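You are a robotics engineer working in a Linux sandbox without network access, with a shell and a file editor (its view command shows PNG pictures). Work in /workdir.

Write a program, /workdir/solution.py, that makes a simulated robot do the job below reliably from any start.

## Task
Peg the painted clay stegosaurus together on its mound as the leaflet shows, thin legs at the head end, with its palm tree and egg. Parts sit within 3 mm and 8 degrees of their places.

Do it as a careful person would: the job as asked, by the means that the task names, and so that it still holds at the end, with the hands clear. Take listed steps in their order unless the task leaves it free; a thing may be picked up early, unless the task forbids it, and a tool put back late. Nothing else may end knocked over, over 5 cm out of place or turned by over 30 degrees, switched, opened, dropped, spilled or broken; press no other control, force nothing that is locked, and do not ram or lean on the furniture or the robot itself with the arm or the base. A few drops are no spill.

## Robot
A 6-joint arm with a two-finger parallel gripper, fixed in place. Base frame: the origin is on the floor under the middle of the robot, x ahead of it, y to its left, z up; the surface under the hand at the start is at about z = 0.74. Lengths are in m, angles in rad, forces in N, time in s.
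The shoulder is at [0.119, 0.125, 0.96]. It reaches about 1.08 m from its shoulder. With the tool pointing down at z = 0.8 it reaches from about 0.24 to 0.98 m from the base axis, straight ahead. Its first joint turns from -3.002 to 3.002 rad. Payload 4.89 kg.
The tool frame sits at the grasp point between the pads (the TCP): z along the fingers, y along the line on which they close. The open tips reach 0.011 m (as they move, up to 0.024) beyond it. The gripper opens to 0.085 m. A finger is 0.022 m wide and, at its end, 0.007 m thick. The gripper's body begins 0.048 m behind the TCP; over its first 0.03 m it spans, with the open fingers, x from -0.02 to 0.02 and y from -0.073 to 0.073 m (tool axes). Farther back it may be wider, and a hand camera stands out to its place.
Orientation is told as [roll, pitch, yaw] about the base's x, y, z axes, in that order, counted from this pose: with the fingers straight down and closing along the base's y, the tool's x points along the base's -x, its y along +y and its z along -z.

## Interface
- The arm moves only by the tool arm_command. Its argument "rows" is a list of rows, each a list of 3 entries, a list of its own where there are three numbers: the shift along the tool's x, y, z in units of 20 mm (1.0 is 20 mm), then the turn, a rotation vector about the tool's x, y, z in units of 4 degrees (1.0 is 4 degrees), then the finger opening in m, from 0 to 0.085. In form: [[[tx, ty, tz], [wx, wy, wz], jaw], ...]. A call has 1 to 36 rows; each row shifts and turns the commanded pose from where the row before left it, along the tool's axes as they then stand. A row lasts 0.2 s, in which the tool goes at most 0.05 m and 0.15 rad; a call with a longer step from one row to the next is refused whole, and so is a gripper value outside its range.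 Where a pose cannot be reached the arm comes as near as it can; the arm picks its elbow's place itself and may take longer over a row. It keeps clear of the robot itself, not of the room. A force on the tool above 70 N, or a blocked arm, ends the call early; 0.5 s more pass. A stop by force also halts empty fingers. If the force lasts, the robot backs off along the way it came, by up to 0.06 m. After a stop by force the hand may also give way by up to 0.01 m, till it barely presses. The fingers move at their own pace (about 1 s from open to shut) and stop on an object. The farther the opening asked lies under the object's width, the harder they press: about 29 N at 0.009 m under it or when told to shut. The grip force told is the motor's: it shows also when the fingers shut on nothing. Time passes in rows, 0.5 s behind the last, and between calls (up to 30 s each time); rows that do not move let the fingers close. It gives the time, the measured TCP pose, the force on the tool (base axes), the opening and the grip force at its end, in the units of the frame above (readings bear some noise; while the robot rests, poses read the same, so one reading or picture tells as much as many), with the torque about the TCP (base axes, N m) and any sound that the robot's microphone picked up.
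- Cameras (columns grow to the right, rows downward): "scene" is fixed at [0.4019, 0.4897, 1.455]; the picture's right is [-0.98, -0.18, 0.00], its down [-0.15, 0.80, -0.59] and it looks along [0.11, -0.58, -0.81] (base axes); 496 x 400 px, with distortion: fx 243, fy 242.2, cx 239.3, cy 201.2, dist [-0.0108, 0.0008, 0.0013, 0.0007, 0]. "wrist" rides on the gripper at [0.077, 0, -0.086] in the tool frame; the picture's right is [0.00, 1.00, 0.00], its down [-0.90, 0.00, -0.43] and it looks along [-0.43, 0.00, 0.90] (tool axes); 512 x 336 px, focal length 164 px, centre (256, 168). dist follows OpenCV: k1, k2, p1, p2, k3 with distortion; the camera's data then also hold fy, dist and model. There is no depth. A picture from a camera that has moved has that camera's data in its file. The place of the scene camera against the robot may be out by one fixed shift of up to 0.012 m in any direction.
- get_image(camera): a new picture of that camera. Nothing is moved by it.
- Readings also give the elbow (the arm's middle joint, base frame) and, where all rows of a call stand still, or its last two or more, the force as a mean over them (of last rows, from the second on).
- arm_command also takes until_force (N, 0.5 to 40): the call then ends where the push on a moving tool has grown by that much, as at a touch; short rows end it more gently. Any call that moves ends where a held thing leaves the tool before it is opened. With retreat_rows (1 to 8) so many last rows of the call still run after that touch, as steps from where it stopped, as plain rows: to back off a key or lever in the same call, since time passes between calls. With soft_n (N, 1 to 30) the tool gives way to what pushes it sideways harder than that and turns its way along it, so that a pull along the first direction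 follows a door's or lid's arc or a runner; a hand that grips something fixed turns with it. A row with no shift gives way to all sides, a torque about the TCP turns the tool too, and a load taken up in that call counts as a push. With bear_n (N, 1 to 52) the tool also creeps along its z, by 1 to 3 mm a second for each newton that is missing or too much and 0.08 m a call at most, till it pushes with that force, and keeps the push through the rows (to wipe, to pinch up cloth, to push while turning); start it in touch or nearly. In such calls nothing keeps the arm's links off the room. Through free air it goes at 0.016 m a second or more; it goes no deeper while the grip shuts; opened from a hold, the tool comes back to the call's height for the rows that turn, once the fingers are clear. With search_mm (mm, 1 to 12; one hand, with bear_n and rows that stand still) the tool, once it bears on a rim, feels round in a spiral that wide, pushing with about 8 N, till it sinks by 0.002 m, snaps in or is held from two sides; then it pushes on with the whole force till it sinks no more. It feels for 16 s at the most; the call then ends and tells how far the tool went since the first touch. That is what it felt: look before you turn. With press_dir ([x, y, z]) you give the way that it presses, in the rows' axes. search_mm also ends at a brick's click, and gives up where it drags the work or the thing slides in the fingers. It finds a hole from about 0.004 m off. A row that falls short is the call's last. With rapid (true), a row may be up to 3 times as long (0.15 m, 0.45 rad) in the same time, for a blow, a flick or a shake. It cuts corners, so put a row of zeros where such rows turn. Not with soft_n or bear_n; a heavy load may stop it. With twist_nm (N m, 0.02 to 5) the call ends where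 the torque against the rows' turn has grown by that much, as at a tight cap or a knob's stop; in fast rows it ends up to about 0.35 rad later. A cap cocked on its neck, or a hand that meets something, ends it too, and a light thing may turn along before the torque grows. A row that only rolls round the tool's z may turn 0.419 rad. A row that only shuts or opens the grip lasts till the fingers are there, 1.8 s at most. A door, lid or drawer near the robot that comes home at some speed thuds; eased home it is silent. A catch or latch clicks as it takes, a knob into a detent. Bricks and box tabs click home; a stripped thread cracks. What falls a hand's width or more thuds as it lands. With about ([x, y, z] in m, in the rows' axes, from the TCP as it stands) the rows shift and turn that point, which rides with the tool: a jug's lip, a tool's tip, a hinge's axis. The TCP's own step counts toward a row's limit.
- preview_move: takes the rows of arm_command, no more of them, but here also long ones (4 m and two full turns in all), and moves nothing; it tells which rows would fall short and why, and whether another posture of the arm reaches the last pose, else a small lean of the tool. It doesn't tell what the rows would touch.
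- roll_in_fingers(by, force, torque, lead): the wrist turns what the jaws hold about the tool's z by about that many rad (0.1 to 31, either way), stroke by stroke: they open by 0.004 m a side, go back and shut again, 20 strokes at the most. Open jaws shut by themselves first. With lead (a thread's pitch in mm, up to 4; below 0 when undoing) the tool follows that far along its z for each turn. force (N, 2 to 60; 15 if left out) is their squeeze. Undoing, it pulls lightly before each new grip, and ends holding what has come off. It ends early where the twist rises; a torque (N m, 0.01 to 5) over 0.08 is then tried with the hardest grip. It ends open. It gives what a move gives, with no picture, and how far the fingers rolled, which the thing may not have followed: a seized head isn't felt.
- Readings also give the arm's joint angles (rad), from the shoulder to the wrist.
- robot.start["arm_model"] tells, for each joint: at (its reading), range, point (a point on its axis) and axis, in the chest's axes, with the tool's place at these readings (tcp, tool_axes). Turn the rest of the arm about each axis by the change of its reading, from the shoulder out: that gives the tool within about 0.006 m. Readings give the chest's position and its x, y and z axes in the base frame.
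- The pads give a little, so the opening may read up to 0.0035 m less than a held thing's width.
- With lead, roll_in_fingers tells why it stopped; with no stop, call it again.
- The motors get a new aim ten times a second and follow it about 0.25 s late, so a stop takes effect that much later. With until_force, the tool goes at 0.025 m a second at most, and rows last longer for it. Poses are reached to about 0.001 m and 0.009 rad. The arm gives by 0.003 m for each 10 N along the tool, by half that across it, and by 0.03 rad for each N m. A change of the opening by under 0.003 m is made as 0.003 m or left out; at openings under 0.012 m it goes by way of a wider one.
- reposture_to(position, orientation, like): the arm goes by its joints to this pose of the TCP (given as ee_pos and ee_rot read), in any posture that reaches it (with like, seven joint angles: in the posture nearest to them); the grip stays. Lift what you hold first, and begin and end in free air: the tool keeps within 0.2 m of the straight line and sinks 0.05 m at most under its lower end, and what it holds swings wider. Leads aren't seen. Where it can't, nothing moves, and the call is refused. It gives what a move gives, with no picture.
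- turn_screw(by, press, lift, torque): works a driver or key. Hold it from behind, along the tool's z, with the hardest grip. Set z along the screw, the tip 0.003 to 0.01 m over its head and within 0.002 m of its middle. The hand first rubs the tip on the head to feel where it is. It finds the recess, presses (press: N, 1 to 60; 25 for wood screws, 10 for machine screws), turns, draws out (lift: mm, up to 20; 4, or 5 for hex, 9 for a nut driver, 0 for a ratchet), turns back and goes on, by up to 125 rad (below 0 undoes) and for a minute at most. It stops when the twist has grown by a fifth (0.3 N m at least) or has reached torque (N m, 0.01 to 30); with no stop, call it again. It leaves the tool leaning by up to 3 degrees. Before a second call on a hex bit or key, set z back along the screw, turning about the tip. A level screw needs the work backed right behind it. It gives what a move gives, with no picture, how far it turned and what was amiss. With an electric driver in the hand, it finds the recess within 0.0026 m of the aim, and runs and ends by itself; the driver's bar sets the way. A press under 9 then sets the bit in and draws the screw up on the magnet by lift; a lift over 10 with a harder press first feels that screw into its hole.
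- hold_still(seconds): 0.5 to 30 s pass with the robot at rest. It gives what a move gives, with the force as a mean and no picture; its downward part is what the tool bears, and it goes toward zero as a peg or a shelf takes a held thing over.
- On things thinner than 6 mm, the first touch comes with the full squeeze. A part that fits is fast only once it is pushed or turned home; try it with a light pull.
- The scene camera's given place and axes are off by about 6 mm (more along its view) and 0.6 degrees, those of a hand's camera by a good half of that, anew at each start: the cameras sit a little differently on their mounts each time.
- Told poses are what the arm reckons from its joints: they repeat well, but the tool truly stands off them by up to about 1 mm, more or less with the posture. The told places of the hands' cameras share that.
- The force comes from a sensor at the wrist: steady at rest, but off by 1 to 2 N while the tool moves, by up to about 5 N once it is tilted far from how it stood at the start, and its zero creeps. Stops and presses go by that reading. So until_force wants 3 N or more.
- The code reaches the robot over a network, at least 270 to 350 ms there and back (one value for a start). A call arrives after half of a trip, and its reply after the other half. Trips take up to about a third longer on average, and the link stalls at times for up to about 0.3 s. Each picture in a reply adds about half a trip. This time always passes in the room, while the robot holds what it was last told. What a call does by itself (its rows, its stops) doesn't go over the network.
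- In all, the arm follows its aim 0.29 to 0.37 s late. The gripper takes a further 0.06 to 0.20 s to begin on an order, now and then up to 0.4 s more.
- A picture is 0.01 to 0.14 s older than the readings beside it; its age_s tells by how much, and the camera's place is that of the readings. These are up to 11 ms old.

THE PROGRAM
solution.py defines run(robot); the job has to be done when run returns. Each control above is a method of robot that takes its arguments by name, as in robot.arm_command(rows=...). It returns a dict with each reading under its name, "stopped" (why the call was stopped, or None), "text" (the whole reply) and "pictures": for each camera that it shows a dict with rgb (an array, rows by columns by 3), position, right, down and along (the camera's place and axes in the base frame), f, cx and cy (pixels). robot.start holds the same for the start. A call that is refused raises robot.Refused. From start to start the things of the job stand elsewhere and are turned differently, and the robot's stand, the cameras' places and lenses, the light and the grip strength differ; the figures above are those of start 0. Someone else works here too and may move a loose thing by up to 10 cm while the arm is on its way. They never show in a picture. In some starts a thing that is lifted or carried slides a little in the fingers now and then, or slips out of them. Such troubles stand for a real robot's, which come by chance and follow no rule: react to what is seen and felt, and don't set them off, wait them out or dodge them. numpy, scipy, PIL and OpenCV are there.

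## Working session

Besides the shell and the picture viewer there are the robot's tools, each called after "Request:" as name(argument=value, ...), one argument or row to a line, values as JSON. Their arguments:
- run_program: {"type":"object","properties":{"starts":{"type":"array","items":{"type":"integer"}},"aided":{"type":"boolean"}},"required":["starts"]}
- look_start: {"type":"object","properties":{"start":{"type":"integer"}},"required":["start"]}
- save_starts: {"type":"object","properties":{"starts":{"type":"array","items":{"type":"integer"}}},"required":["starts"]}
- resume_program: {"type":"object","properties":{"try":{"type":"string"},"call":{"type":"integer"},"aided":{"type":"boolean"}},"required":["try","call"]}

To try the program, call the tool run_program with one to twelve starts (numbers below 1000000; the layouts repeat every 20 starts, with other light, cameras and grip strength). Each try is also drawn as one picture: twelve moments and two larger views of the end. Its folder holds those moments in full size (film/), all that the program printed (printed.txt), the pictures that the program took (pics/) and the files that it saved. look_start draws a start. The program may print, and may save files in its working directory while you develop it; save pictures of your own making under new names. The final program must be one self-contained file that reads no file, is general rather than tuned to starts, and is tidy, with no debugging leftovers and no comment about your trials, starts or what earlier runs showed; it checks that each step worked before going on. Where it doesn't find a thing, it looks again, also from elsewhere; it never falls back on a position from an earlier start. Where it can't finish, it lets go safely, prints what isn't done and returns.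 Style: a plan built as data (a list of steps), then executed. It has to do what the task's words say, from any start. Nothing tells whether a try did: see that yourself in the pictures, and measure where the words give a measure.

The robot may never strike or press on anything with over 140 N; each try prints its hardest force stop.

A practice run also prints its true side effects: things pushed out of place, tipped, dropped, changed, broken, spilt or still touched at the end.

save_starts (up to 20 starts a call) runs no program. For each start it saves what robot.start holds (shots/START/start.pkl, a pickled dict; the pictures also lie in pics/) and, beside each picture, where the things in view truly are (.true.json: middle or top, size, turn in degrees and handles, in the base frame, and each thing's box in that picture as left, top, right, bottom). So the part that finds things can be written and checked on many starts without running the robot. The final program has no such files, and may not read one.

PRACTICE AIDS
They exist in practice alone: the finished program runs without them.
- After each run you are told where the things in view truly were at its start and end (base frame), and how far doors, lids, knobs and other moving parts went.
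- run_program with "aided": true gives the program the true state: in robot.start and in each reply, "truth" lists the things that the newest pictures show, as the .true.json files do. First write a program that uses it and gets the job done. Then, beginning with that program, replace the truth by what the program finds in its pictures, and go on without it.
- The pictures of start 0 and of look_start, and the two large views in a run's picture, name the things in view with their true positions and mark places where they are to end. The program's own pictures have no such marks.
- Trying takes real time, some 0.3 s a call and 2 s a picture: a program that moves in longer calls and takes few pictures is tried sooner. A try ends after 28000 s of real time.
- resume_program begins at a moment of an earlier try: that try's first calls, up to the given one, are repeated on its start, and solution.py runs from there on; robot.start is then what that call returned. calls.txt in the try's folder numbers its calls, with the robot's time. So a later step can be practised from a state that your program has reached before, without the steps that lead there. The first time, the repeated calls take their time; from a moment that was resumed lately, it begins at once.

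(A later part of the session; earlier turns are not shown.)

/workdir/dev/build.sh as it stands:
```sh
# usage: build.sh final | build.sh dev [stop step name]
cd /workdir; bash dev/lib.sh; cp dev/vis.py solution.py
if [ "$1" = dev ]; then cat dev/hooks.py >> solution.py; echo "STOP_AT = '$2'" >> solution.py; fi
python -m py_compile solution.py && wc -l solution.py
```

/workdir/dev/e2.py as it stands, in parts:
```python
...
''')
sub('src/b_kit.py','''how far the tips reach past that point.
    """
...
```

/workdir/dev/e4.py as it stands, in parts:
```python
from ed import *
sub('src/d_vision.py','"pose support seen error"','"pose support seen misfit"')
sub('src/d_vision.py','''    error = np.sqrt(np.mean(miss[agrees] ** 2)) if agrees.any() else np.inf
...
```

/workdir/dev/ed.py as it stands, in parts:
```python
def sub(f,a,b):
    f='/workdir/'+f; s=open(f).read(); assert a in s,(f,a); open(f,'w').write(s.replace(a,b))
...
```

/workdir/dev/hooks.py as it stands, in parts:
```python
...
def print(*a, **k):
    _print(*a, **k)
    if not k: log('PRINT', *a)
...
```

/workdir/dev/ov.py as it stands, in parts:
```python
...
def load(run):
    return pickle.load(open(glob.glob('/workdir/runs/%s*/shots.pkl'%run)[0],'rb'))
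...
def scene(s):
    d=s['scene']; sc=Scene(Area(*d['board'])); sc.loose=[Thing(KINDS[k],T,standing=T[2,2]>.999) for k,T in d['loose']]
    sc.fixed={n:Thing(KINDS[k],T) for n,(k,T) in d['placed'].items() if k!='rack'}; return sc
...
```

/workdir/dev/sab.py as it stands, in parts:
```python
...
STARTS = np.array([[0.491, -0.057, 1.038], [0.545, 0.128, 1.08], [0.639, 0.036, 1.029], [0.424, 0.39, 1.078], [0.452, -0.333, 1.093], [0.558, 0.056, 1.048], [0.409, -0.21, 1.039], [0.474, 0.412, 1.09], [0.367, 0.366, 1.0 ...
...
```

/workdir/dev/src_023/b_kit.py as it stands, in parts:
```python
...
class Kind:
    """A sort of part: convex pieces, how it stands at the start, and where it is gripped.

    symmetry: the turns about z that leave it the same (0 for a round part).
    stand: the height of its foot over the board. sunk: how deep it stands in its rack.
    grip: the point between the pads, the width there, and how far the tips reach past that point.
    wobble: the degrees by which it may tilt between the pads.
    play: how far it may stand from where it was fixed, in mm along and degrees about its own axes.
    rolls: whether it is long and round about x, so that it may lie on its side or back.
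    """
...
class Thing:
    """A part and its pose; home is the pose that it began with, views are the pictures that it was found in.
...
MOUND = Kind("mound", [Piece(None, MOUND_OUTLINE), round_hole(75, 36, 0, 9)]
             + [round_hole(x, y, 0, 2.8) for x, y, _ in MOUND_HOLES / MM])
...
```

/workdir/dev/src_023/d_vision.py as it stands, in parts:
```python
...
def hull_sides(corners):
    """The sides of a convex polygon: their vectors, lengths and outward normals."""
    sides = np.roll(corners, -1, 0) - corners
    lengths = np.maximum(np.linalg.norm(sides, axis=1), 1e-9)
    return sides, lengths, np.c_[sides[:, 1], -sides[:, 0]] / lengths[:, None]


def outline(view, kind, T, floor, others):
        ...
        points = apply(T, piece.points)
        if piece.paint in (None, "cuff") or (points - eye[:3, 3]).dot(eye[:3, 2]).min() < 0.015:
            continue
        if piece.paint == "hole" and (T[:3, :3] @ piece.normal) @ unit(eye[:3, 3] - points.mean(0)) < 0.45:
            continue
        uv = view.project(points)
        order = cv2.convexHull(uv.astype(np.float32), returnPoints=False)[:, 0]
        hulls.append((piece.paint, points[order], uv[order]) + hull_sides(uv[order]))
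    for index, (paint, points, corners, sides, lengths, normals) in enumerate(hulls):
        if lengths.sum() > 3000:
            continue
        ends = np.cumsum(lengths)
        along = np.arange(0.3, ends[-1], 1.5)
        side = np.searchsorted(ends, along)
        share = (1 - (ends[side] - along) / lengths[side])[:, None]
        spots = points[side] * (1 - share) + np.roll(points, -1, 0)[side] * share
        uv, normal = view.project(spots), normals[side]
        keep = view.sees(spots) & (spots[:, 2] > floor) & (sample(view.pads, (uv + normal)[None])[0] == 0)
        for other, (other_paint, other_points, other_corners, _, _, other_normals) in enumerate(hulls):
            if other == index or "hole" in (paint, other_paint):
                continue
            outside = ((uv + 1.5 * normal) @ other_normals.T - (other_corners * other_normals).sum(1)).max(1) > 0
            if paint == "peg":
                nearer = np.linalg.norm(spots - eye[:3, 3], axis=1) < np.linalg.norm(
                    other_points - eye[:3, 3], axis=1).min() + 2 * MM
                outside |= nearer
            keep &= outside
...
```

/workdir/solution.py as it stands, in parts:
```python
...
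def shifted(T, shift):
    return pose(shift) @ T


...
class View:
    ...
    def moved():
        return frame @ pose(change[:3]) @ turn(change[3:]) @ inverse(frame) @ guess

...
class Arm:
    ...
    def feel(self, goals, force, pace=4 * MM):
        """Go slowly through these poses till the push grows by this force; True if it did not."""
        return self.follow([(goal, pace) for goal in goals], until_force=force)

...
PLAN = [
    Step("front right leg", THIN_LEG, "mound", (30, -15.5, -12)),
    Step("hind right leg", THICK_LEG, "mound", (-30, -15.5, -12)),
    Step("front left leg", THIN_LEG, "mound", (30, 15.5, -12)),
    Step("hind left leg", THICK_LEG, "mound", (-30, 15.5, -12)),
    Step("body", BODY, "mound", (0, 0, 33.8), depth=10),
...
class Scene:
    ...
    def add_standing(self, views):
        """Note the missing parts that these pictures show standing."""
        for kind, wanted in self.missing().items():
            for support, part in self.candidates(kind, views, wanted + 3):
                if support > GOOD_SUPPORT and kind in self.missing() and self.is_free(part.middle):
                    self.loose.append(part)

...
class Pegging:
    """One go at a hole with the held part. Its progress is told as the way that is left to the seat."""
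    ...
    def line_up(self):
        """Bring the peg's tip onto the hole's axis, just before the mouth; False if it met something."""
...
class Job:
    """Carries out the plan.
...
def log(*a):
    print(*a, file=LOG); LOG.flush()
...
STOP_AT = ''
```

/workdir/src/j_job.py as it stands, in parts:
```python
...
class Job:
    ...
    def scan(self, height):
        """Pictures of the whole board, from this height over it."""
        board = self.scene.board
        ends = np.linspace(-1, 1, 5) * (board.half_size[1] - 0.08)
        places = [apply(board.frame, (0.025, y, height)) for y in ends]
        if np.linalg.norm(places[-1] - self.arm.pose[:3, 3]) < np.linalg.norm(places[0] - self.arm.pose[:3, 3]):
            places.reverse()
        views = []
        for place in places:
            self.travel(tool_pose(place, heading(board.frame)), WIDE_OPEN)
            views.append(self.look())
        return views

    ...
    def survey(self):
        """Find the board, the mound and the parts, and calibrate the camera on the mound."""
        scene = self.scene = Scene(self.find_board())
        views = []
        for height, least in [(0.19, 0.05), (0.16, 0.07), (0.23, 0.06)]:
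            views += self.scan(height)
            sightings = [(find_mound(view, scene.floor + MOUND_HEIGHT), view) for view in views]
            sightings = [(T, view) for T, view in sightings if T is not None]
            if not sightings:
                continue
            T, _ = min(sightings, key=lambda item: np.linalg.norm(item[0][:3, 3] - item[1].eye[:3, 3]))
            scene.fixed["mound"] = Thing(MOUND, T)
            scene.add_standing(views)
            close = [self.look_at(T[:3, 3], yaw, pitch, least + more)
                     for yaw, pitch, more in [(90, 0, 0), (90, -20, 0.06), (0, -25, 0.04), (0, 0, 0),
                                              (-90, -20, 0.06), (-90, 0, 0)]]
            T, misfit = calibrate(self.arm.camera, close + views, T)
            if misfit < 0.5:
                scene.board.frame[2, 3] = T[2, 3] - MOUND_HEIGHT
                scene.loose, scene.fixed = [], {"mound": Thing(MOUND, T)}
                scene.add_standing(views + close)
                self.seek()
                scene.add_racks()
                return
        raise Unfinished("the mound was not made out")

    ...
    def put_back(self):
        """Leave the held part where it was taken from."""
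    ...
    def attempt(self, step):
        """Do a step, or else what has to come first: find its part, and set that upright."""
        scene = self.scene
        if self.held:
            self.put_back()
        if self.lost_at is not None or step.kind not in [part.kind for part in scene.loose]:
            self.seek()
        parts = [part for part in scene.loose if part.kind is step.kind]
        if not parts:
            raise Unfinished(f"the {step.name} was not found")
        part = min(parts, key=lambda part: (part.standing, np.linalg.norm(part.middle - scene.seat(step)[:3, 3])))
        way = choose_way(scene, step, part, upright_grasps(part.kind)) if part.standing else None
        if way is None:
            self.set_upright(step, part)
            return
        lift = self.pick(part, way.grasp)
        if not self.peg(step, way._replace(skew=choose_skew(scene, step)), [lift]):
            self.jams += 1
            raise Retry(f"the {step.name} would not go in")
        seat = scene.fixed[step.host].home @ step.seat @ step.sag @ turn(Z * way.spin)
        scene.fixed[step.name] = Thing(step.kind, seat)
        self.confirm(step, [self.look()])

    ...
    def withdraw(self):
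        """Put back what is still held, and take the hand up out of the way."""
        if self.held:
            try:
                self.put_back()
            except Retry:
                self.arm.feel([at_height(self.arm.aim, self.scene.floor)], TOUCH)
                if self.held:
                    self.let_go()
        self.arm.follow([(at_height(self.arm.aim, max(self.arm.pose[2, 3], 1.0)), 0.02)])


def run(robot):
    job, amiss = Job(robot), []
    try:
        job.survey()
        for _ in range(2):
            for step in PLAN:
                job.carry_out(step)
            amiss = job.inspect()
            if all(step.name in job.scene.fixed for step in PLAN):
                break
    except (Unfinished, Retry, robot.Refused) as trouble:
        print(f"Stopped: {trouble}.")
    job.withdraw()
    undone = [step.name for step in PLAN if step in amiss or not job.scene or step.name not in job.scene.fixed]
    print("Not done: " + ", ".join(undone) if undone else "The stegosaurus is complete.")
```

View /workdir/dev/leaf.png

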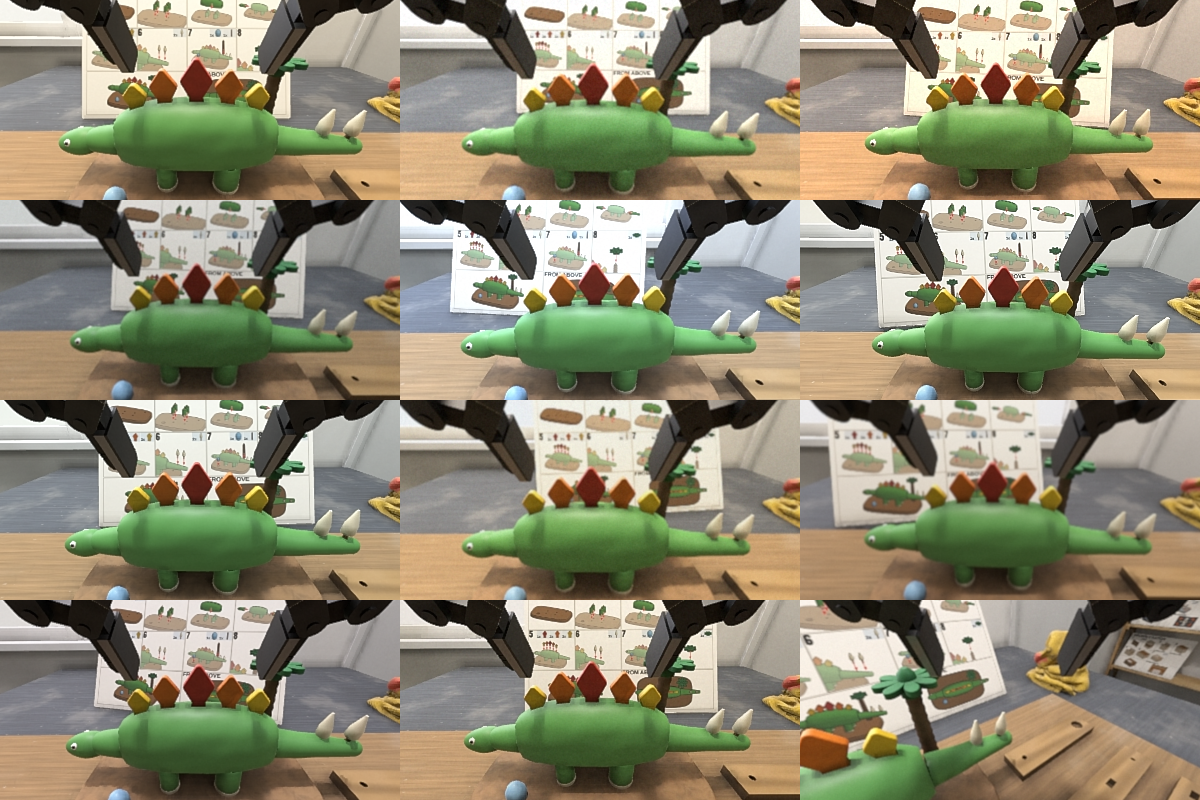

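```bash
cd /workdir && cat > dev/moved.py <<'E'
import pickle,glob,sys,numpy as np
home={'body':(.773,.365),'head':(.588,.378),'dinosaur tail':(.678,.363),'crown':(.793,-.13),'mound':(.738,.12),'board':(.688,.12)}
for f in sorted(glob.glob('/workdir/runs/0[12]*/shots.pkl')):
    try: S=pickle.load(open(f,'rb'))
    except Exception: continue
    if not isinstance(S,list) or not S or not isinstance(S[0],dict) or 'step' not in S[0]: continue
    seen=set(); lastok={}
    for i,s in enumerate(S):
        if s.get('held'):
            for k in home:
                if k.split()[-1]==s['held'][0].split()[-1]: seen.add(k)
        for t in s['truth'] or []:
            for k,h in home.items():
                if t['name'].endswith(k) and k not in seen:
                    d=np.array(t['centre'][:2])-h
                    if np.linalg.norm(d)>.008:
                        seen.add(k); print(f.split('/')[-2],k,np.round(d*1e3),'yaw',t['yaw'],'z',t['centre'][2],'| last home:',lastok.get(k),'| first moved:',(s['step'],round(s['time'])))
                    else: lastok[k]=(s['step'],round(s['time']))
E
python dev/moved.py
```

```text
010_start1 body [ 9. -1.] yaw -95.0 z 0.78 | last home: ('body', 182) | first moved: ('body', 193)
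010_start22 dinosaur tail [-35. -46.] yaw -106.0 z 0.764 | last home: ('head', 239) | first moved: ('tail', 248)
011_start5 dinosaur tail [ 69. -36.] yaw -90.0 z 0.764 | last home: ('head', 245) | first moved: ('tail', 253)
011_start9 dinosaur tail [71. -8.] yaw -80.0 z 0.764 | last home: ('head', 238) | first moved: ('tail', 246)
012_start10 head [ -8. -77.] yaw -88.0 z 0.765 | last home: ('body', 215) | first moved: ('head', 224)
012_start13 head [ -6. -87.] yaw -90.0 z 0.765 | last home: ('body', 211) | first moved: ('head', 220)
012_start41 dinosaur tail [75. 14.] yaw -85.0 z 0.764 | last home: ('head', 245) | first moved: ('tail', 253)
013_start34 dinosaur tail [-44.  53.] yaw -79.0 z 0.764 | last home: ('head', 256) | first moved: ('tail', 264)
014_start13 head [  94. -112.] yaw -115.0 z 0.765 | last home: ('head', 135) | first moved: ('tail', 151)
014_start13 dinosaur tail [  25. -209.] yaw -107.0 z 0.784 | last home: ('tail', 155) | first moved: ('front yellow plate', 173)
014_start13 crown [ -3. 116.] yaw -91.0 z 0.767 | last home: ('palm crown', 284) | first moved: ('', 299)
014_start28 head [  2. -42.] yaw -165.0 z 0.768 | last home: ('head', 134) | first moved: ('tail', 151)
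014_start28 dinosaur tail [ 14. -68.] yaw -77.0 z 0.772 | last home: ('tail', 155) | first moved: ('front yellow plate', 172)
014_start28 crown [-6. 85.] yaw -90.0 z 0.765 | last home: ('palm crown', 286) | first moved: ('', 299)
014_start33 head [  99. -113.] yaw -125.0 z 0.765 | last home: ('head', 135) | first moved: ('tail', 149)
014_start33 dinosaur tail [-42.  18.] yaw -80.0 z 0.761 | last home: ('tail', 154) | first moved: ('front yellow plate', 165)
014_start33 crown [ 4. 66.] yaw 112.0 z 0.765 | last home: ('palm crown', 276) | first moved: ('', 291)
015_start35 head [  7. -60.] yaw -90.0 z 0.765 | last home: ('body', 220) | first moved: ('head', 229)
015_start35 dinosaur tail [40. 27.] yaw -107.0 z 0.761 | last home: ('tail', 292) | first moved: ('tail', 303)
015_start36 head [ 1. 26.] yaw -102.0 z 0.765 | last home: ('head', 215) | first moved: ('head', 228)
016_start4 body [ -34. -243.] yaw -90.0 z 0.8 | last home: ('', 70) | first moved: ('', 91)
016_start4 dinosaur tail [122.   0.] yaw -90.0 z 0.764 | last home: ('', 95) | first moved: ('', 112)
016_start4 head [94.  2.] yaw -93.0 z 0.765 | last home: ('', 119) | first moved: ('', 150)
016_start5 body [ -34. -245.] yaw -90.0 z 0.8 | last home: ('', 66) | first moved: ('', 83)
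016_start5 head [212.  -1.] yaw -91.0 z 0.765 | last home: ('', 88) | first moved: ('', 106)
016_start5 dinosaur tail [ 0. 21.] yaw -89.0 z 0.764 | last home: ('', 114) | first moved: ('', 143)
017_start4 body [ -34. -244.] yaw -90.0 z 0.8 | last home: ('', 71) | first moved: ('', 91)
017_start4 dinosaur tail [121.   0.] yaw -91.0 z 0.764 | last home: ('', 96) | first moved: ('', 111)
017_start4 head [72. 10.] yaw -91.0 z 0.763 | last home: ('', 118) | first moved: ('', 163)
017_start5 body [ -35. -245.] yaw -90.0 z 0.8 | last home: ('', 67) | first moved: ('', 84)
017_start5 head [212.   0.] yaw -91.0 z 0.765 | last home: ('', 88) | first moved: ('', 106)
017_start5 dinosaur tail [-16.  39.] yaw 89.0 z 0.761 | last home: ('', 114) | first moved: ('', 189)
018_start0 body [   1. -246.] yaw -90.0 z 0.8 | last home: ('', 69) | first moved: ('', 88)
018_start0 head [ 115. -235.] yaw -91.0 z 0.785 | last home: ('', 92) | first moved: ('', 110)
018_start0 dinosaur tail [ 82. -23.] yaw -101.0 z 0.764 | last home: ('', 118) | first moved: ('', 150)
018_start2 dinosaur tail [  95. -280.] yaw -90.0 z 0.784 | last home: ('', 63) | first moved: ('', 82)
018_start2 head [ 115. -235.] yaw -91.0 z 0.785 | last home: ('', 86) | first moved: ('', 104)
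018_start2 body [-8.  0.] yaw -91.0 z 0.78 | last home: ('', 239) | first moved: ('', 274)
018_start5 body [   0. -245.] yaw -90.0 z 0.8 | last home: ('', 66) | first moved: ('', 86)
018_start5 dinosaur tail [  25. -281.] yaw -90.0 z 0.784 | last home: ('', 90) | first moved: ('', 106)
018_start5 head [28. 53.] yaw -83.0 z 0.765 | last home: ('', 113) | first moved: ('', 145)
019_start0 head [-555.  382.] yaw 133.0 z 0.012 | last home: ('head', 280) | first moved: ('head', 305)
019_start2 head [ 54. -44.] yaw -88.0 z 0.763 | last home: ('head', 279) | first moved: ('head', 305)
019_start4 body [23. 10.] yaw -91.0 z 0.78 | last home: ('body', 200) | first moved: ('body', 222)
019_start4 head [ 36. -34.] yaw -119.0 z 0.765 | last home: ('head', 296) | first moved: ('head', 320)
019_start4 dinosaur tail [ 13. -58.] yaw -89.0 z 0.764 | last home: ('tail', 393) | first moved: ('tail', 416)
020_start2 head [ 64. -52.] yaw -81.0 z 0.764 | last home: ('head', 218) | first moved: ('head', 245)
020_start5 head [ 61. -17.] yaw -88.0 z 0.763 | last home: ('head', 213) | first moved: ('head', 239)
020_start5 dinosaur tail [ 53. -23.] yaw -114.0 z 0.761 | last home: ('tail', 383) | first moved: ('tail', 406)
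020_start6 head [ 2. 27.] yaw -102.0 z 0.765 | last home: ('head', 228) | first moved: ('head', 252)
020_start6 dinosaur tail [-58.  65.] yaw -98.0 z 0.761 | last home: ('tail', 322) | first moved: ('tail', 345)
020_start7 body [ 34. -20.] yaw -100.0 z 0.78 | last home: ('body', 191) | first moved: ('body', 214)
020_start7 head [ 59. -73.] yaw -86.0 z 0.763 | last home: ('head', 291) | first moved: ('head', 316)
020_start7 dinosaur tail [96. -6.] yaw -111.0 z 0.764 | last home: ('tail', 514) | first moved: ('tail', 539)
021_start14 crown [-32.  -9.] yaw -93.0 z 0.765 | last home: ('palm trunk', 609) | first moved: ('palm trunk', 612)
021_start2 head [ 45. -51.] yaw -94.0 z 0.763 | last home: ('head', 217) | first moved: ('head', 242)
021_start8 crown [12. 28.] yaw -90.0 z 0.765 | last home: ('palm trunk', 707) | first moved: ('palm crown', 713)
023_start44 crown [-2. 69.] yaw -91.0 z 0.765 | last home: ('palm trunk', 565) | first moved: ('palm crown', 570)
023_start47 dinosaur tail [-95. -20.] yaw -116.0 z 0.764 | last home: ('head', 246) | first moved: ('tail', 254)
023_start51 head [-23. -54.] yaw -93.0 z 0.765 | last home: ('head', 216) | first moved: ('head', 220)
```

```bash
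cd /workdir && python - <<'E'
import sys; sys.path.insert(0,'dev')
from ed import sub
sub('src/b_kit.py','how it stands at the start, and where','how it stands in the kit, and where')
sub('src/j_job.py','''        views = []
        for height, least in [(0.19, 0.05), (0.16, 0.07), (0.23, 0.06)]:
            views += self.scan(height)
''','''        for height, least in [(0.19, 0.05), (0.16, 0.07), (0.23, 0.06)]:
            views = self.scan(height)
''')
sub('src/j_job.py','''            scene.fixed["mound"] = Thing(MOUND, T)
            scene.add_standing(views)
''','''            scene.loose, scene.fixed = [], {"mound": Thing(MOUND, T)}
            scene.add_standing(views)
''')
sub('src/j_job.py','''            self.jams += 1
''','''            self.jams += 1
            self.put_back()
            if step is PLAN[0]:  # While the mound is bare, it may have been moved.
                self.survey()
''')
sub('src/j_job.py','''            except Retry:
                self.arm.feel(''','''            except Exception:
                self.arm.feel(''')
sub('src/j_job.py','''    except (Unfinished, Retry, robot.Refused) as trouble:
''','''    except Exception as trouble:
''')
E
cat > dev/unused.py <<'E'
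import ast,re,collections
s=open('/workdir/solution.py').read(); t=ast.parse(s)
loads=collections.Counter(); defs=[]
for n in ast.walk(t):
    if isinstance(n,ast.Name):
        if isinstance(n.ctx,ast.Load): loads[n.id]+=1
        else: defs.append((n.id,n.lineno))
    elif isinstance(n,ast.Attribute):
        if isinstance(n.ctx,ast.Load): loads[n.attr]+=1
        else: defs.append((n.attr,n.lineno))
    elif isinstance(n,(ast.FunctionDef,ast.ClassDef)): defs.append((n.name,n.lineno))
    elif isinstance(n,ast.alias): defs.append(((n.asname or n.name),0))
print('never read:',[(d,l) for d,l in defs if not loads[d] and d not in('_','run','__init__')])
for f in ast.walk(t):
    if isinstance(f,ast.FunctionDef):
        used={n.id for n in ast.walk(f) if isinstance(n,ast.Name) and isinstance(n.ctx,ast.Load)}
        st={n.id for n in ast.walk(f) if isinstance(n,ast.Name) and isinstance(n.ctx,ast.Store)}|{a.arg for a in f.args.args}
        u=st-used-{'_','self'}
        if u: print(f.name,f.lineno,u)
for p in re.findall(r'^    "([a-z ]+)": lambda',s,re.M):
    if s.count('"%s"'%p)<2: print('paint',p)
print([i+1 for i,l in enumerate(s.split('\n')) if len(l)>120 or l.rstrip()!=l])
E
bash dev/build.sh final && python dev/unused.py; grep -n -i -E "\b(trial|start|run|runs|debug|todo)\b" solution.py | grep -E '#|"""' ; cat dev/lib.sh; grep -n -B3 -A1 "^# -----" solution.py | grep -c .
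```

```text
2077 solution.py
never read: []
outline 562 {'sides', 'corners'}
[]
1249:        """A rack runs along the board under each row of parts that stand sunk."""
cd /workdir; python - <<'P'
import glob
open('dev/vis.py','w').write('\n\n'.join(open(f).read().strip('\n')+'\n' for f in sorted(glob.glob('src/*.py'))))
P
111
```

```bash
cd /workdir && python - <<'E'
import sys; sys.path.insert(0,'dev')
from ed import sub
sub('src/d_vision.py','their vectors, lengths and outward normals','their lengths and outward normals')
sub('src/d_vision.py','return sides, lengths, np.c_','return lengths, np.c_')
sub('src/d_vision.py','(paint, points, corners, sides, lengths, normals)','(paint, points, _, lengths, normals)')
sub('src/d_vision.py','other_corners, _, _, other_normals','other_corners, _, other_normals')
E
bash dev/build.sh dev && python dev/unused.py | tail -3; cat >> solution.py <<'E'

# jam test
JAMS_AT = {0: ['front right leg'], 1: ['body', 'head'], 2: ['tail', 'red plate'], 3: ['inner tail spike', 'egg', 'palm trunk', 'palm crown'], 4: ['hind left leg', 'front yellow plate', 'outer tail spike']}
_enter = Pegging.enter
def enter(self):
    if ST['jam'].count(self.step.name) and ST['job'].jams == 0 and self.step in PLAN and ST['mode'] != 0:
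        self.line_up(); return False
    return _enter(self)
Pegging.enter = enter
_sv = Job.survey
def survey(self):
    _sv(self)
    if ST['mode'] == 0 and not ST.get('did'):
        ST['did'] = 1; m = self.scene.fixed['mound']; m.pose = m.home = shifted(m.pose, (0.01, 0.05, 0))
Job.survey = survey
_run2 = run
SEARCH = SEARCH[:4]
def run(robot):
    global STOP_AT
    ST['mode'] = MODES[tuple(np.round(robot.start['ee_pos'], 2))] if False else pick_mode(robot)
    ST['jam'] = JAMS_AT[ST['mode']]; log('MODE', ST['mode'])
    if ST['mode'] == 0: STOP_AT = 'front left leg'
    _run2(robot)
E
cat dev/sabbuild.sh; sed -n 1,40p dev/sab.py 2>/dev/null
```

```text
2192 solution.py
never read: [('sys', 0), ('_look', 2103)]
[2098, 2100, 2101, 2108, 2109, 2110, 2116, 2124, 2125, 2144, 2147, 2155, 2164, 2168, 2184]
# sabbuild.sh "stop step" "python dict"
cd /workdir; bash dev/build.sh dev "$1"; cat dev/sab.py >> solution.py; echo "SAB = $2" >> solution.py; python -m py_compile solution.py

# ---- dev: drops on purpose, to practise the recovery
STARTS = np.array([[0.491, -0.057, 1.038], [0.545, 0.128, 1.08], [0.639, 0.036, 1.029], [0.424, 0.39, 1.078], [0.452, -0.333, 1.093], [0.558, 0.056, 1.048], [0.409, -0.21, 1.039], [0.474, 0.412, 1.09], [0.367, 0.366, 1.0], [0.586, -0.141, 1.087], [0.382, -0.26, 1.077], [0.512, 0.344, 1.018], [0.388, 0.493, 1.083], [0.293, 0.371, 0.997], [0.584, -0.13, 1.052], [0.543, -0.141, 1.101], [0.43, 0.364, 1.003], [0.383, 0.435, 1.066], [0.62, 0.023, 1.054], [0.432, -0.302, 1.086]])
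_peg = Job.peg
def peg(self, step, way, first=()):
    n = int(np.linalg.norm(STARTS - self.arm.robot.start['ee_pos'], axis=1).argmin())
    todo = ST.setdefault('sab', dict(SAB.get(n, {})))
    if step.name in todo and step in PLAN:
        roll, pitch, height, share = todo.pop(step.name); arm = self.arm
        arm.follow(list(first)); first = ()
        P = arm.aim @ self.held.pose; ax = P[:3, 0]
        up = shifted(arm.aim, Z * height * MM)
        T = shifted(up, (self.scene.seat(step) - P)[:3, 3] * [1, 1, 0] * share)
        T = turn(ax * roll * DEG, T[:3, 3]) @ turn(np.cross(Z, ax) * pitch * DEG, T[:3, 3]) @ T
        arm.follow([(up, .012), (T, .02)]); jaw = arm.jaw
        arm.grip(min(jaw + .03, .085)); arm.follow([(shifted(T, Z * .03), .02), (shifted(up, Z * .05), .02)]); arm.grip(jaw); log('DROPPED', step.name)
    return _peg(self, step, way, first)
Job.peg = peg
```

```bash
cd /workdir && bash dev/build.sh dev && { sed -n 3p dev/sab.py; cat <<'E'
JAMS_AT = {0: ['front right leg'], 1: ['body', 'head'], 2: ['tail', 'red plate'], 3: ['inner tail spike', 'egg', 'palm trunk', 'palm crown'], 4: ['hind left leg', 'front yellow plate', 'outer tail spike']}
_enter = Pegging.enter
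def enter(self):
    if self.step.name in ST['jam'] and ST['job'].jams == 0 and self.step in PLAN and ST['mode'] != 0:
        self.line_up(); return False
    return _enter(self)
Pegging.enter = enter
_sv = Job.survey
def survey(self):
    _sv(self)
    if ST['mode'] == 0 and not ST.get('did'):
        ST['did'] = 1; m = self.scene.fixed['mound']; m.pose = m.home = shifted(m.pose, (0.01, 0.05, 0))
Job.survey = survey
_run2 = run
SEARCH = SEARCH[:4]
def run(robot):
    global STOP_AT
    ST['mode'] = int(np.linalg.norm(STARTS - robot.start['ee_pos'], axis=1).argmin())
    ST['jam'] = JAMS_AT[ST['mode']]; log('MODE', ST['mode'])
    if ST['mode'] == 0: STOP_AT = 'front left leg'
    _run2(robot)
E
} > dev/jam.py; cat dev/jam.py >> solution.py; python -m py_compile solution.py
```

```text
2192 solution.py
```

Request:
run_program(
  starts=[0,1,2,3,4],
  aided=true,
)

```text
start 0: the program ran to its end; ended at 220 s after 96 calls; force stops 0; side effects: none; picture: runs/024_start0/film.png
truly, at the start (base frame, m): thin green leg middle [0.578, 0.225, 0.782], turned -90.0 degrees; thin green leg middle [0.578, 0.125, 0.782], turned -90.0 degrees; thick green leg middle [0.578, 0.075, 0.782], turned -90.0 degrees; thick green leg middle [0.578, 0.175, 0.782], turned -90.0 degrees; green dinosaur body middle [0.773, 0.365, 0.78], turned -90.0 degrees; green dinosaur head middle [0.588, 0.378, 0.765], turned -90.0 degrees; green dinosaur tail middle [0.678, 0.363, 0.764], turned -90.0 degrees; yellow back plate middle [0.583, -0.065, 0.771], turned -90.0 degrees; orange back plate middle [0.583, -0.185, 0.774], turned -90.0 degrees; red back plate middle [0.643, -0.065, 0.778], turned -90.0 degrees; orange back plate middle [0.583, -0.125, 0.774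], turned -90.0 degrees; yellow back plate middle [0.643, -0.125, 0.771], turned -90.0 degrees; cream tail spike middle [0.643, -0.185, 0.774], turned -90.0 degrees; brown palm trunk middle [0.728, -0.065, 0.814], turned -90.0 degrees; green palm crown middle [0.793, -0.13, 0.765], turned -90.0 degrees; blue clay egg middle [0.728, -0.185, 0.772], turned -90.0 degrees
truly, at the end (base frame, m): thin green leg middle [0.578, 0.225, 0.782], turned -88.0 degrees; thin green leg middle [0.754, 0.15, 0.788], turned -84.0 degrees; thick green leg middle [0.754, 0.09, 0.788], turned -90.0 degrees; thick green leg middle [0.578, 0.175, 0.782], turned -90.0 degrees; green dinosaur body middle [0.773, 0.365, 0.78], turned -90.0 degrees; green dinosaur head middle [0.588, 0.378, 0.765], turned -90.0 degrees; green dinosaur tail middle [0.678, 0.363, 0.764], turned -90.0 degrees; yellow back plate middle [0.583, -0.065, 0.771], turned -90.0 degrees; orange back plate middle [0.583, -0.185, 0.774], turned -90.0 degrees; red back plate middle [0.643, -0.065, 0.778], turned -90.0 degrees; orange back plate middle [0.583, -0.125, 0.774], turned -90.0 degrees; yellow back plate middle [0.643, -0.125, 0.771], turned -90.0 degrees; cream tail spike middle [0.643, -0.185, 0.774], turned -90.0 degrees; cream tail spike middle [0.578, -0.005, 0.774], turned -90.0 degrees; brown palm trunk middle [0.728, -0.065, 0.814], turned -90.0 degrees; green palm crown middle [0.793, -0.13, 0.765], turned -90.0 degrees
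front right leg: the front right leg would not go in
Stopped: dev stop.
Not done: front left leg, hind left leg, body, head, tail, front yellow plate, front orange plate, red plate, hind orange plate, hind yellow plate, inner tail spike, outer tail spike, egg, palm trunk, palm crown

start 1: the program ran to its end; ended at 762 s after 378 calls; force stops 0; side effects: none; picture: runs/024_start1/film.png
truly, at the start (base frame, m): thin green leg middle [0.578, 0.225, 0.782], turned -90.0 degrees; thin green leg middle [0.578, 0.125, 0.782], turned -90.0 degrees; thick green leg middle [0.578, 0.075, 0.782], turned -90.0 degrees; thick green leg middle [0.578, 0.175, 0.782], turned -90.0 degrees; green dinosaur body middle [0.773, 0.365, 0.78], turned -90.0 degrees; green dinosaur head middle [0.588, 0.378, 0.765], turned -90.0 degrees; green dinosaur tail middle [0.678, 0.363, 0.764], turned -90.0 degrees; yellow back plate middle [0.583, -0.065, 0.771], turned -90.0 degrees; orange back plate middle [0.583, -0.185, 0.774], turned -90.0 degrees; red back plate middle [0.643, -0.065, 0.778], turned -90.0 degrees; orange back plate middle [0.583, -0.125, 0.774], turned -90.0 degrees; yellow back plate middle [0.643, -0.125, 0.771], turned -90.0 degrees; cream tail spike middle [0.643, -0.185, 0.774], turned -90.0 degrees; cream tail spike middle [0.578, -0.005, 0.774], turned -90.0 degrees; brown palm trunk middle [0.728, -0.065, 0.814], turned -90.0 degrees; green palm crown middle [0.793, -0.13, 0.765], turned -90.0 degrees
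truly, at the end (base frame, m): thin green leg middle [0.723, 0.151, 0.788], turned -90.0 degrees; thick green leg middle [0.723, 0.091, 0.788], turned -90.0 degrees; green dinosaur body middle [0.739, 0.121, 0.834], turned -90.0 degrees; green dinosaur head middle [0.738, 0.217, 0.821], turned -90.0 degrees; green dinosaur tail middle [0.739, 0.011, 0.819], turned -90.0 degrees; yellow back plate middle [0.739, 0.173, 0.86], turned -92.0 degrees; orange back plate middle [0.739, 0.095, 0.869], turned -91.0 degrees; red back plate middle [0.739, 0.121, 0.875], turned -92.0 degrees; orange back plate middle [0.739, 0.148, 0.869], turned -90.0 degrees; yellow back plate middle [0.739, 0.07, 0.86], turned -91.0 degrees; cream tail spike middle [0.739, -0.028, 0.831], turned -90.0 degrees; cream tail spike middle [0.739, 0.0, 0.832], turned -89.0 degrees; brown palm trunk middle [0.781, 0.038, 0.82], turned -85.0 degrees; green palm crown middle [0.781, 0.038, 0.885], turned -90.0 degrees; blue clay egg middle [0.702, 0.195, 0.778], turned -90.0 degrees; brown clay mound middle [0.738, 0.12, 0.762], turned -90.0 degrees
body: the body would not go in
head: the head would not go in
The stegosaurus is complete.

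start 2: the program ran to its end; ended at 790 s after 384 calls; force stops 0; side effects: none; picture: runs/024_start2/film.png
truly, at the start (base frame, m): thin green leg middle [0.578, 0.225, 0.782], turned -90.0 degrees; thin green leg middle [0.578, 0.125, 0.782], turned -90.0 degrees; thick green leg middle [0.578, 0.075, 0.782], turned -90.0 degrees; thick green leg middle [0.578, 0.175, 0.782], turned -90.0 degrees; green dinosaur body middle [0.773, 0.365, 0.78], turned -90.0 degrees; green dinosaur head middle [0.588, 0.378, 0.765], turned -90.0 degrees; green dinosaur tail middle [0.678, 0.363, 0.764], turned -90.0 degrees; yellow back plate middle [0.583, -0.065, 0.771], turned -90.0 degrees; orange back plate middle [0.583, -0.185, 0.774], turned -90.0 degrees; red back plate middle [0.643, -0.065, 0.778], turned -90.0 degrees; orange back plate middle [0.583, -0.125, 0.774], turned -90.0 degrees; yellow back plate middle [0.643, -0.125, 0.771], turned -90.0 degrees; cream tail spike middle [0.643, -0.185, 0.774], turned -90.0 degrees; cream tail spike middle [0.578, -0.005, 0.774], turned -90.0 degrees; brown palm trunk middle [0.728, -0.065, 0.814], turned -90.0 degrees; green palm crown middle [0.793, -0.13, 0.765], turned -90.0 degrees
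truly, at the end (base frame, m): thin green leg middle [0.723, 0.15, 0.788], turned -90.0 degrees; thick green leg middle [0.722, 0.09, 0.788], turned -90.0 degrees; green dinosaur body middle [0.738, 0.119, 0.834], turned -90.0 degrees; green dinosaur head middle [0.739, 0.215, 0.821], turned -90.0 degrees; green dinosaur tail middle [0.737, 0.009, 0.819], turned -91.0 degrees; yellow back plate middle [0.738, 0.172, 0.86], turned -90.0 degrees; orange back plate middle [0.738, 0.092, 0.869], turned -90.0 degrees; red back plate middle [0.738, 0.12, 0.875], turned -91.0 degrees; orange back plate middle [0.738, 0.147, 0.869], turned -89.0 degrees; yellow back plate middle [0.738, 0.067, 0.86], turned -89.0 degrees; cream tail spike middle [0.737, -0.031, 0.831], turned -90.0 degrees; cream tail spike middle [0.738, -0.003, 0.832], turned -90.0 degrees; brown palm trunk middle [0.781, 0.039, 0.82], turned -90.0 degrees; green palm crown middle [0.781, 0.038, 0.885], turned -91.0 degrees; blue clay egg middle [0.702, 0.195, 0.778], turned -91.0 degrees; brown clay mound middle [0.738, 0.12, 0.762], turned -90.0 degrees
tail: the tail would not go in
red plate: the red plate would not go in
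The stegosaurus is complete.

start 3: the program ran to its end; ended at 1051 s after 494 calls; force stops 0; side effects: none; picture: runs/024_start3/film.png
truly, at the start (base frame, m): thin green leg middle [0.578, 0.225, 0.782], turned -90.0 degrees; thin green leg middle [0.578, 0.125, 0.782], turned -90.0 degrees; thick green leg middle [0.578, 0.075, 0.782], turned -90.0 degrees; thick green leg middle [0.578, 0.175, 0.782], turned -90.0 degrees; green dinosaur body middle [0.773, 0.365, 0.78], turned -90.0 degrees; green dinosaur head middle [0.588, 0.378, 0.765], turned -90.0 degrees; green dinosaur tail middle [0.678, 0.363, 0.764], turned -90.0 degrees; yellow back plate middle [0.583, -0.065, 0.771], turned -90.0 degrees; orange back plate middle [0.583, -0.185, 0.774], turned -90.0 degrees; red back plate middle [0.643, -0.065, 0.778], turned -90.0 degrees; orange back plate middle [0.583, -0.125, 0.774], turned -90.0 degrees; yellow back plate middle [0.643, -0.125, 0.771], turned -90.0 degrees; cream tail spike middle [0.643, -0.185, 0.774], turned -90.0 degrees; cream tail spike middle [0.578, -0.005, 0.774], turned -90.0 degrees; brown palm trunk middle [0.728, -0.065, 0.814], turned -90.0 degrees; green palm crown middle [0.793, -0.13, 0.765], turned -90.0 degrees
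truly, at the end (base frame, m): thin green leg middle [0.722, 0.15, 0.788], turned -90.0 degrees; thick green leg middle [0.722, 0.09, 0.788], turned -90.0 degrees; green dinosaur body middle [0.737, 0.121, 0.834], turned -90.0 degrees; green dinosaur head middle [0.738, 0.217, 0.821], turned -91.0 degrees; green dinosaur tail middle [0.737, 0.011, 0.819], turned -90.0 degrees; yellow back plate middle [0.737, 0.173, 0.86], turned -88.0 degrees; orange back plate middle [0.738, 0.094, 0.869], turned -88.0 degrees; red back plate middle [0.737, 0.121, 0.875], turned -89.0 degrees; orange back plate middle [0.737, 0.148, 0.869], turned -89.0 degrees; yellow back plate middle [0.738, 0.069, 0.86], turned -88.0 degrees; cream tail spike middle [0.736, -0.029, 0.831], turned -90.0 degrees; cream tail spike middle [0.738, -0.001, 0.832], turned -98.0 degrees; brown palm trunk middle [0.781, 0.038, 0.82], turned -89.0 degrees; green palm crown middle [0.78, 0.038, 0.885], turned -90.0 degrees; blue clay egg middle [0.702, 0.195, 0.778], turned -91.0 degrees; brown clay mound middle [0.738, 0.12, 0.762], turned -90.0 degrees
inner tail spike: the inner tail spike would not go in
egg: the egg would not go in
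palm trunk: the palm trunk would not go in
palm crown: the palm crown would not go in
The stegosaurus is complete.

start 4: the program ran to its end; ended at 891 s after 439 calls; force stops 0; side effects: none; picture: runs/024_start4/film.png
truly, at the start (base frame, m): thin green leg middle [0.578, 0.225, 0.782], turned -90.0 degrees; thin green leg middle [0.578, 0.125, 0.782], turned -90.0 degrees; thick green leg middle [0.578, 0.075, 0.782], turned -90.0 degrees; thick green leg middle [0.578, 0.175, 0.782], turned -90.0 degrees; green dinosaur body middle [0.773, 0.365, 0.78], turned -90.0 degrees; green dinosaur head middle [0.588, 0.378, 0.765], turned -90.0 degrees; green dinosaur tail middle [0.678, 0.363, 0.764], turned -90.0 degrees; yellow back plate middle [0.583, -0.065, 0.771], turned -90.0 degrees; orange back plate middle [0.583, -0.185, 0.774], turned -90.0 degrees; red back plate middle [0.643, -0.065, 0.778], turned -90.0 degrees; orange back plate middle [0.583, -0.125, 0.774], turned -90.0 degrees; yellow back plate middle [0.643, -0.125, 0.771], turned -90.0 degrees; cream tail spike middle [0.578, -0.005, 0.774], turned -90.0 degrees; brown palm trunk middle [0.728, -0.065, 0.814], turned -90.0 degrees; green palm crown middle [0.793, -0.13, 0.765], turned -90.0 degrees; blue clay egg middle [0.728, -0.185, 0.772], turned -90.0 degrees
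truly, at the end (base frame, m): thin green leg middle [0.723, 0.151, 0.788], turned -90.0 degrees; thick green leg middle [0.723, 0.091, 0.788], turned -89.0 degrees; green dinosaur body middle [0.739, 0.121, 0.834], turned -90.0 degrees; green dinosaur head middle [0.739, 0.217, 0.821], turned -90.0 degrees; green dinosaur tail middle [0.739, 0.01, 0.819], turned -90.0 degrees; yellow back plate middle [0.739, 0.173, 0.86], turned -90.0 degrees; orange back plate middle [0.74, 0.095, 0.869], turned -90.0 degrees; red back plate middle [0.739, 0.121, 0.875], turned -89.0 degrees; orange back plate middle [0.739, 0.149, 0.869], turned -89.0 degrees; yellow back plate middle [0.739, 0.07, 0.86], turned -90.0 degrees; cream tail spike middle [0.74, -0.03, 0.831], turned -90.0 degrees; cream tail spike middle [0.739, -0.002, 0.832], turned -89.0 degrees; brown palm trunk middle [0.781, 0.038, 0.82], turned -90.0 degrees; green palm crown middle [0.782, 0.038, 0.885], turned -90.0 degrees; blue clay egg middle [0.702, 0.195, 0.778], turned -90.0 degrees; brown clay mound middle [0.738, 0.12, 0.762], turned -90.0 degrees
hind left leg: the hind left leg would not go in
front yellow plate: the front yellow plate would not go in
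outer tail spike: the outer tail spike would not go in
The stegosaurus is complete.
```

```bash
cd /workdir && bash dev/build.sh final && python dev/unused.py && grep -c -E "truth|pickle|open\(|log\(" solution.py; grep -n -E "truth|pickle|open\(|[^.]log\(" solution.py; mkdir -p dev/src_025 && cp src/*.py dev/src_025/ && cp solution.py dev/final_025.py; tail -32 solution.py
```

```text
2077 solution.py
never read: []
[]
2
379:# How much a pixel looks like each paint, from log(R/G), log(G/B) and its brightest channel.
            except Retry as trouble:
                print(f"{step.name}: {trouble}")
                amiss.append(step)
        return amiss

    def withdraw(self):
        """Put back what is still held, and take the hand up out of the way."""
        if self.held:
            try:
                self.put_back()
            except Exception:
                self.arm.feel([at_height(self.arm.aim, self.scene.floor)], TOUCH)
                if self.held:
                    self.let_go()
        self.arm.follow([(at_height(self.arm.aim, max(self.arm.pose[2, 3], 1.0)), 0.02)])


def run(robot):
    job, amiss = Job(robot), []
    try:
        job.survey()
        for _ in range(2):
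            for step in PLAN:
                job.carry_out(step)
            amiss = job.inspect()
            if all(step.name in job.scene.fixed for step in PLAN):
                break
    except Exception as trouble:
        print(f"Stopped: {trouble}.")
    job.withdraw()
    undone = [step.name for step in PLAN if step in amiss or not job.scene or step.name not in job.scene.fixed]
    print("Not done: " + ", ".join(undone) if undone else "The stegosaurus is complete.")
```

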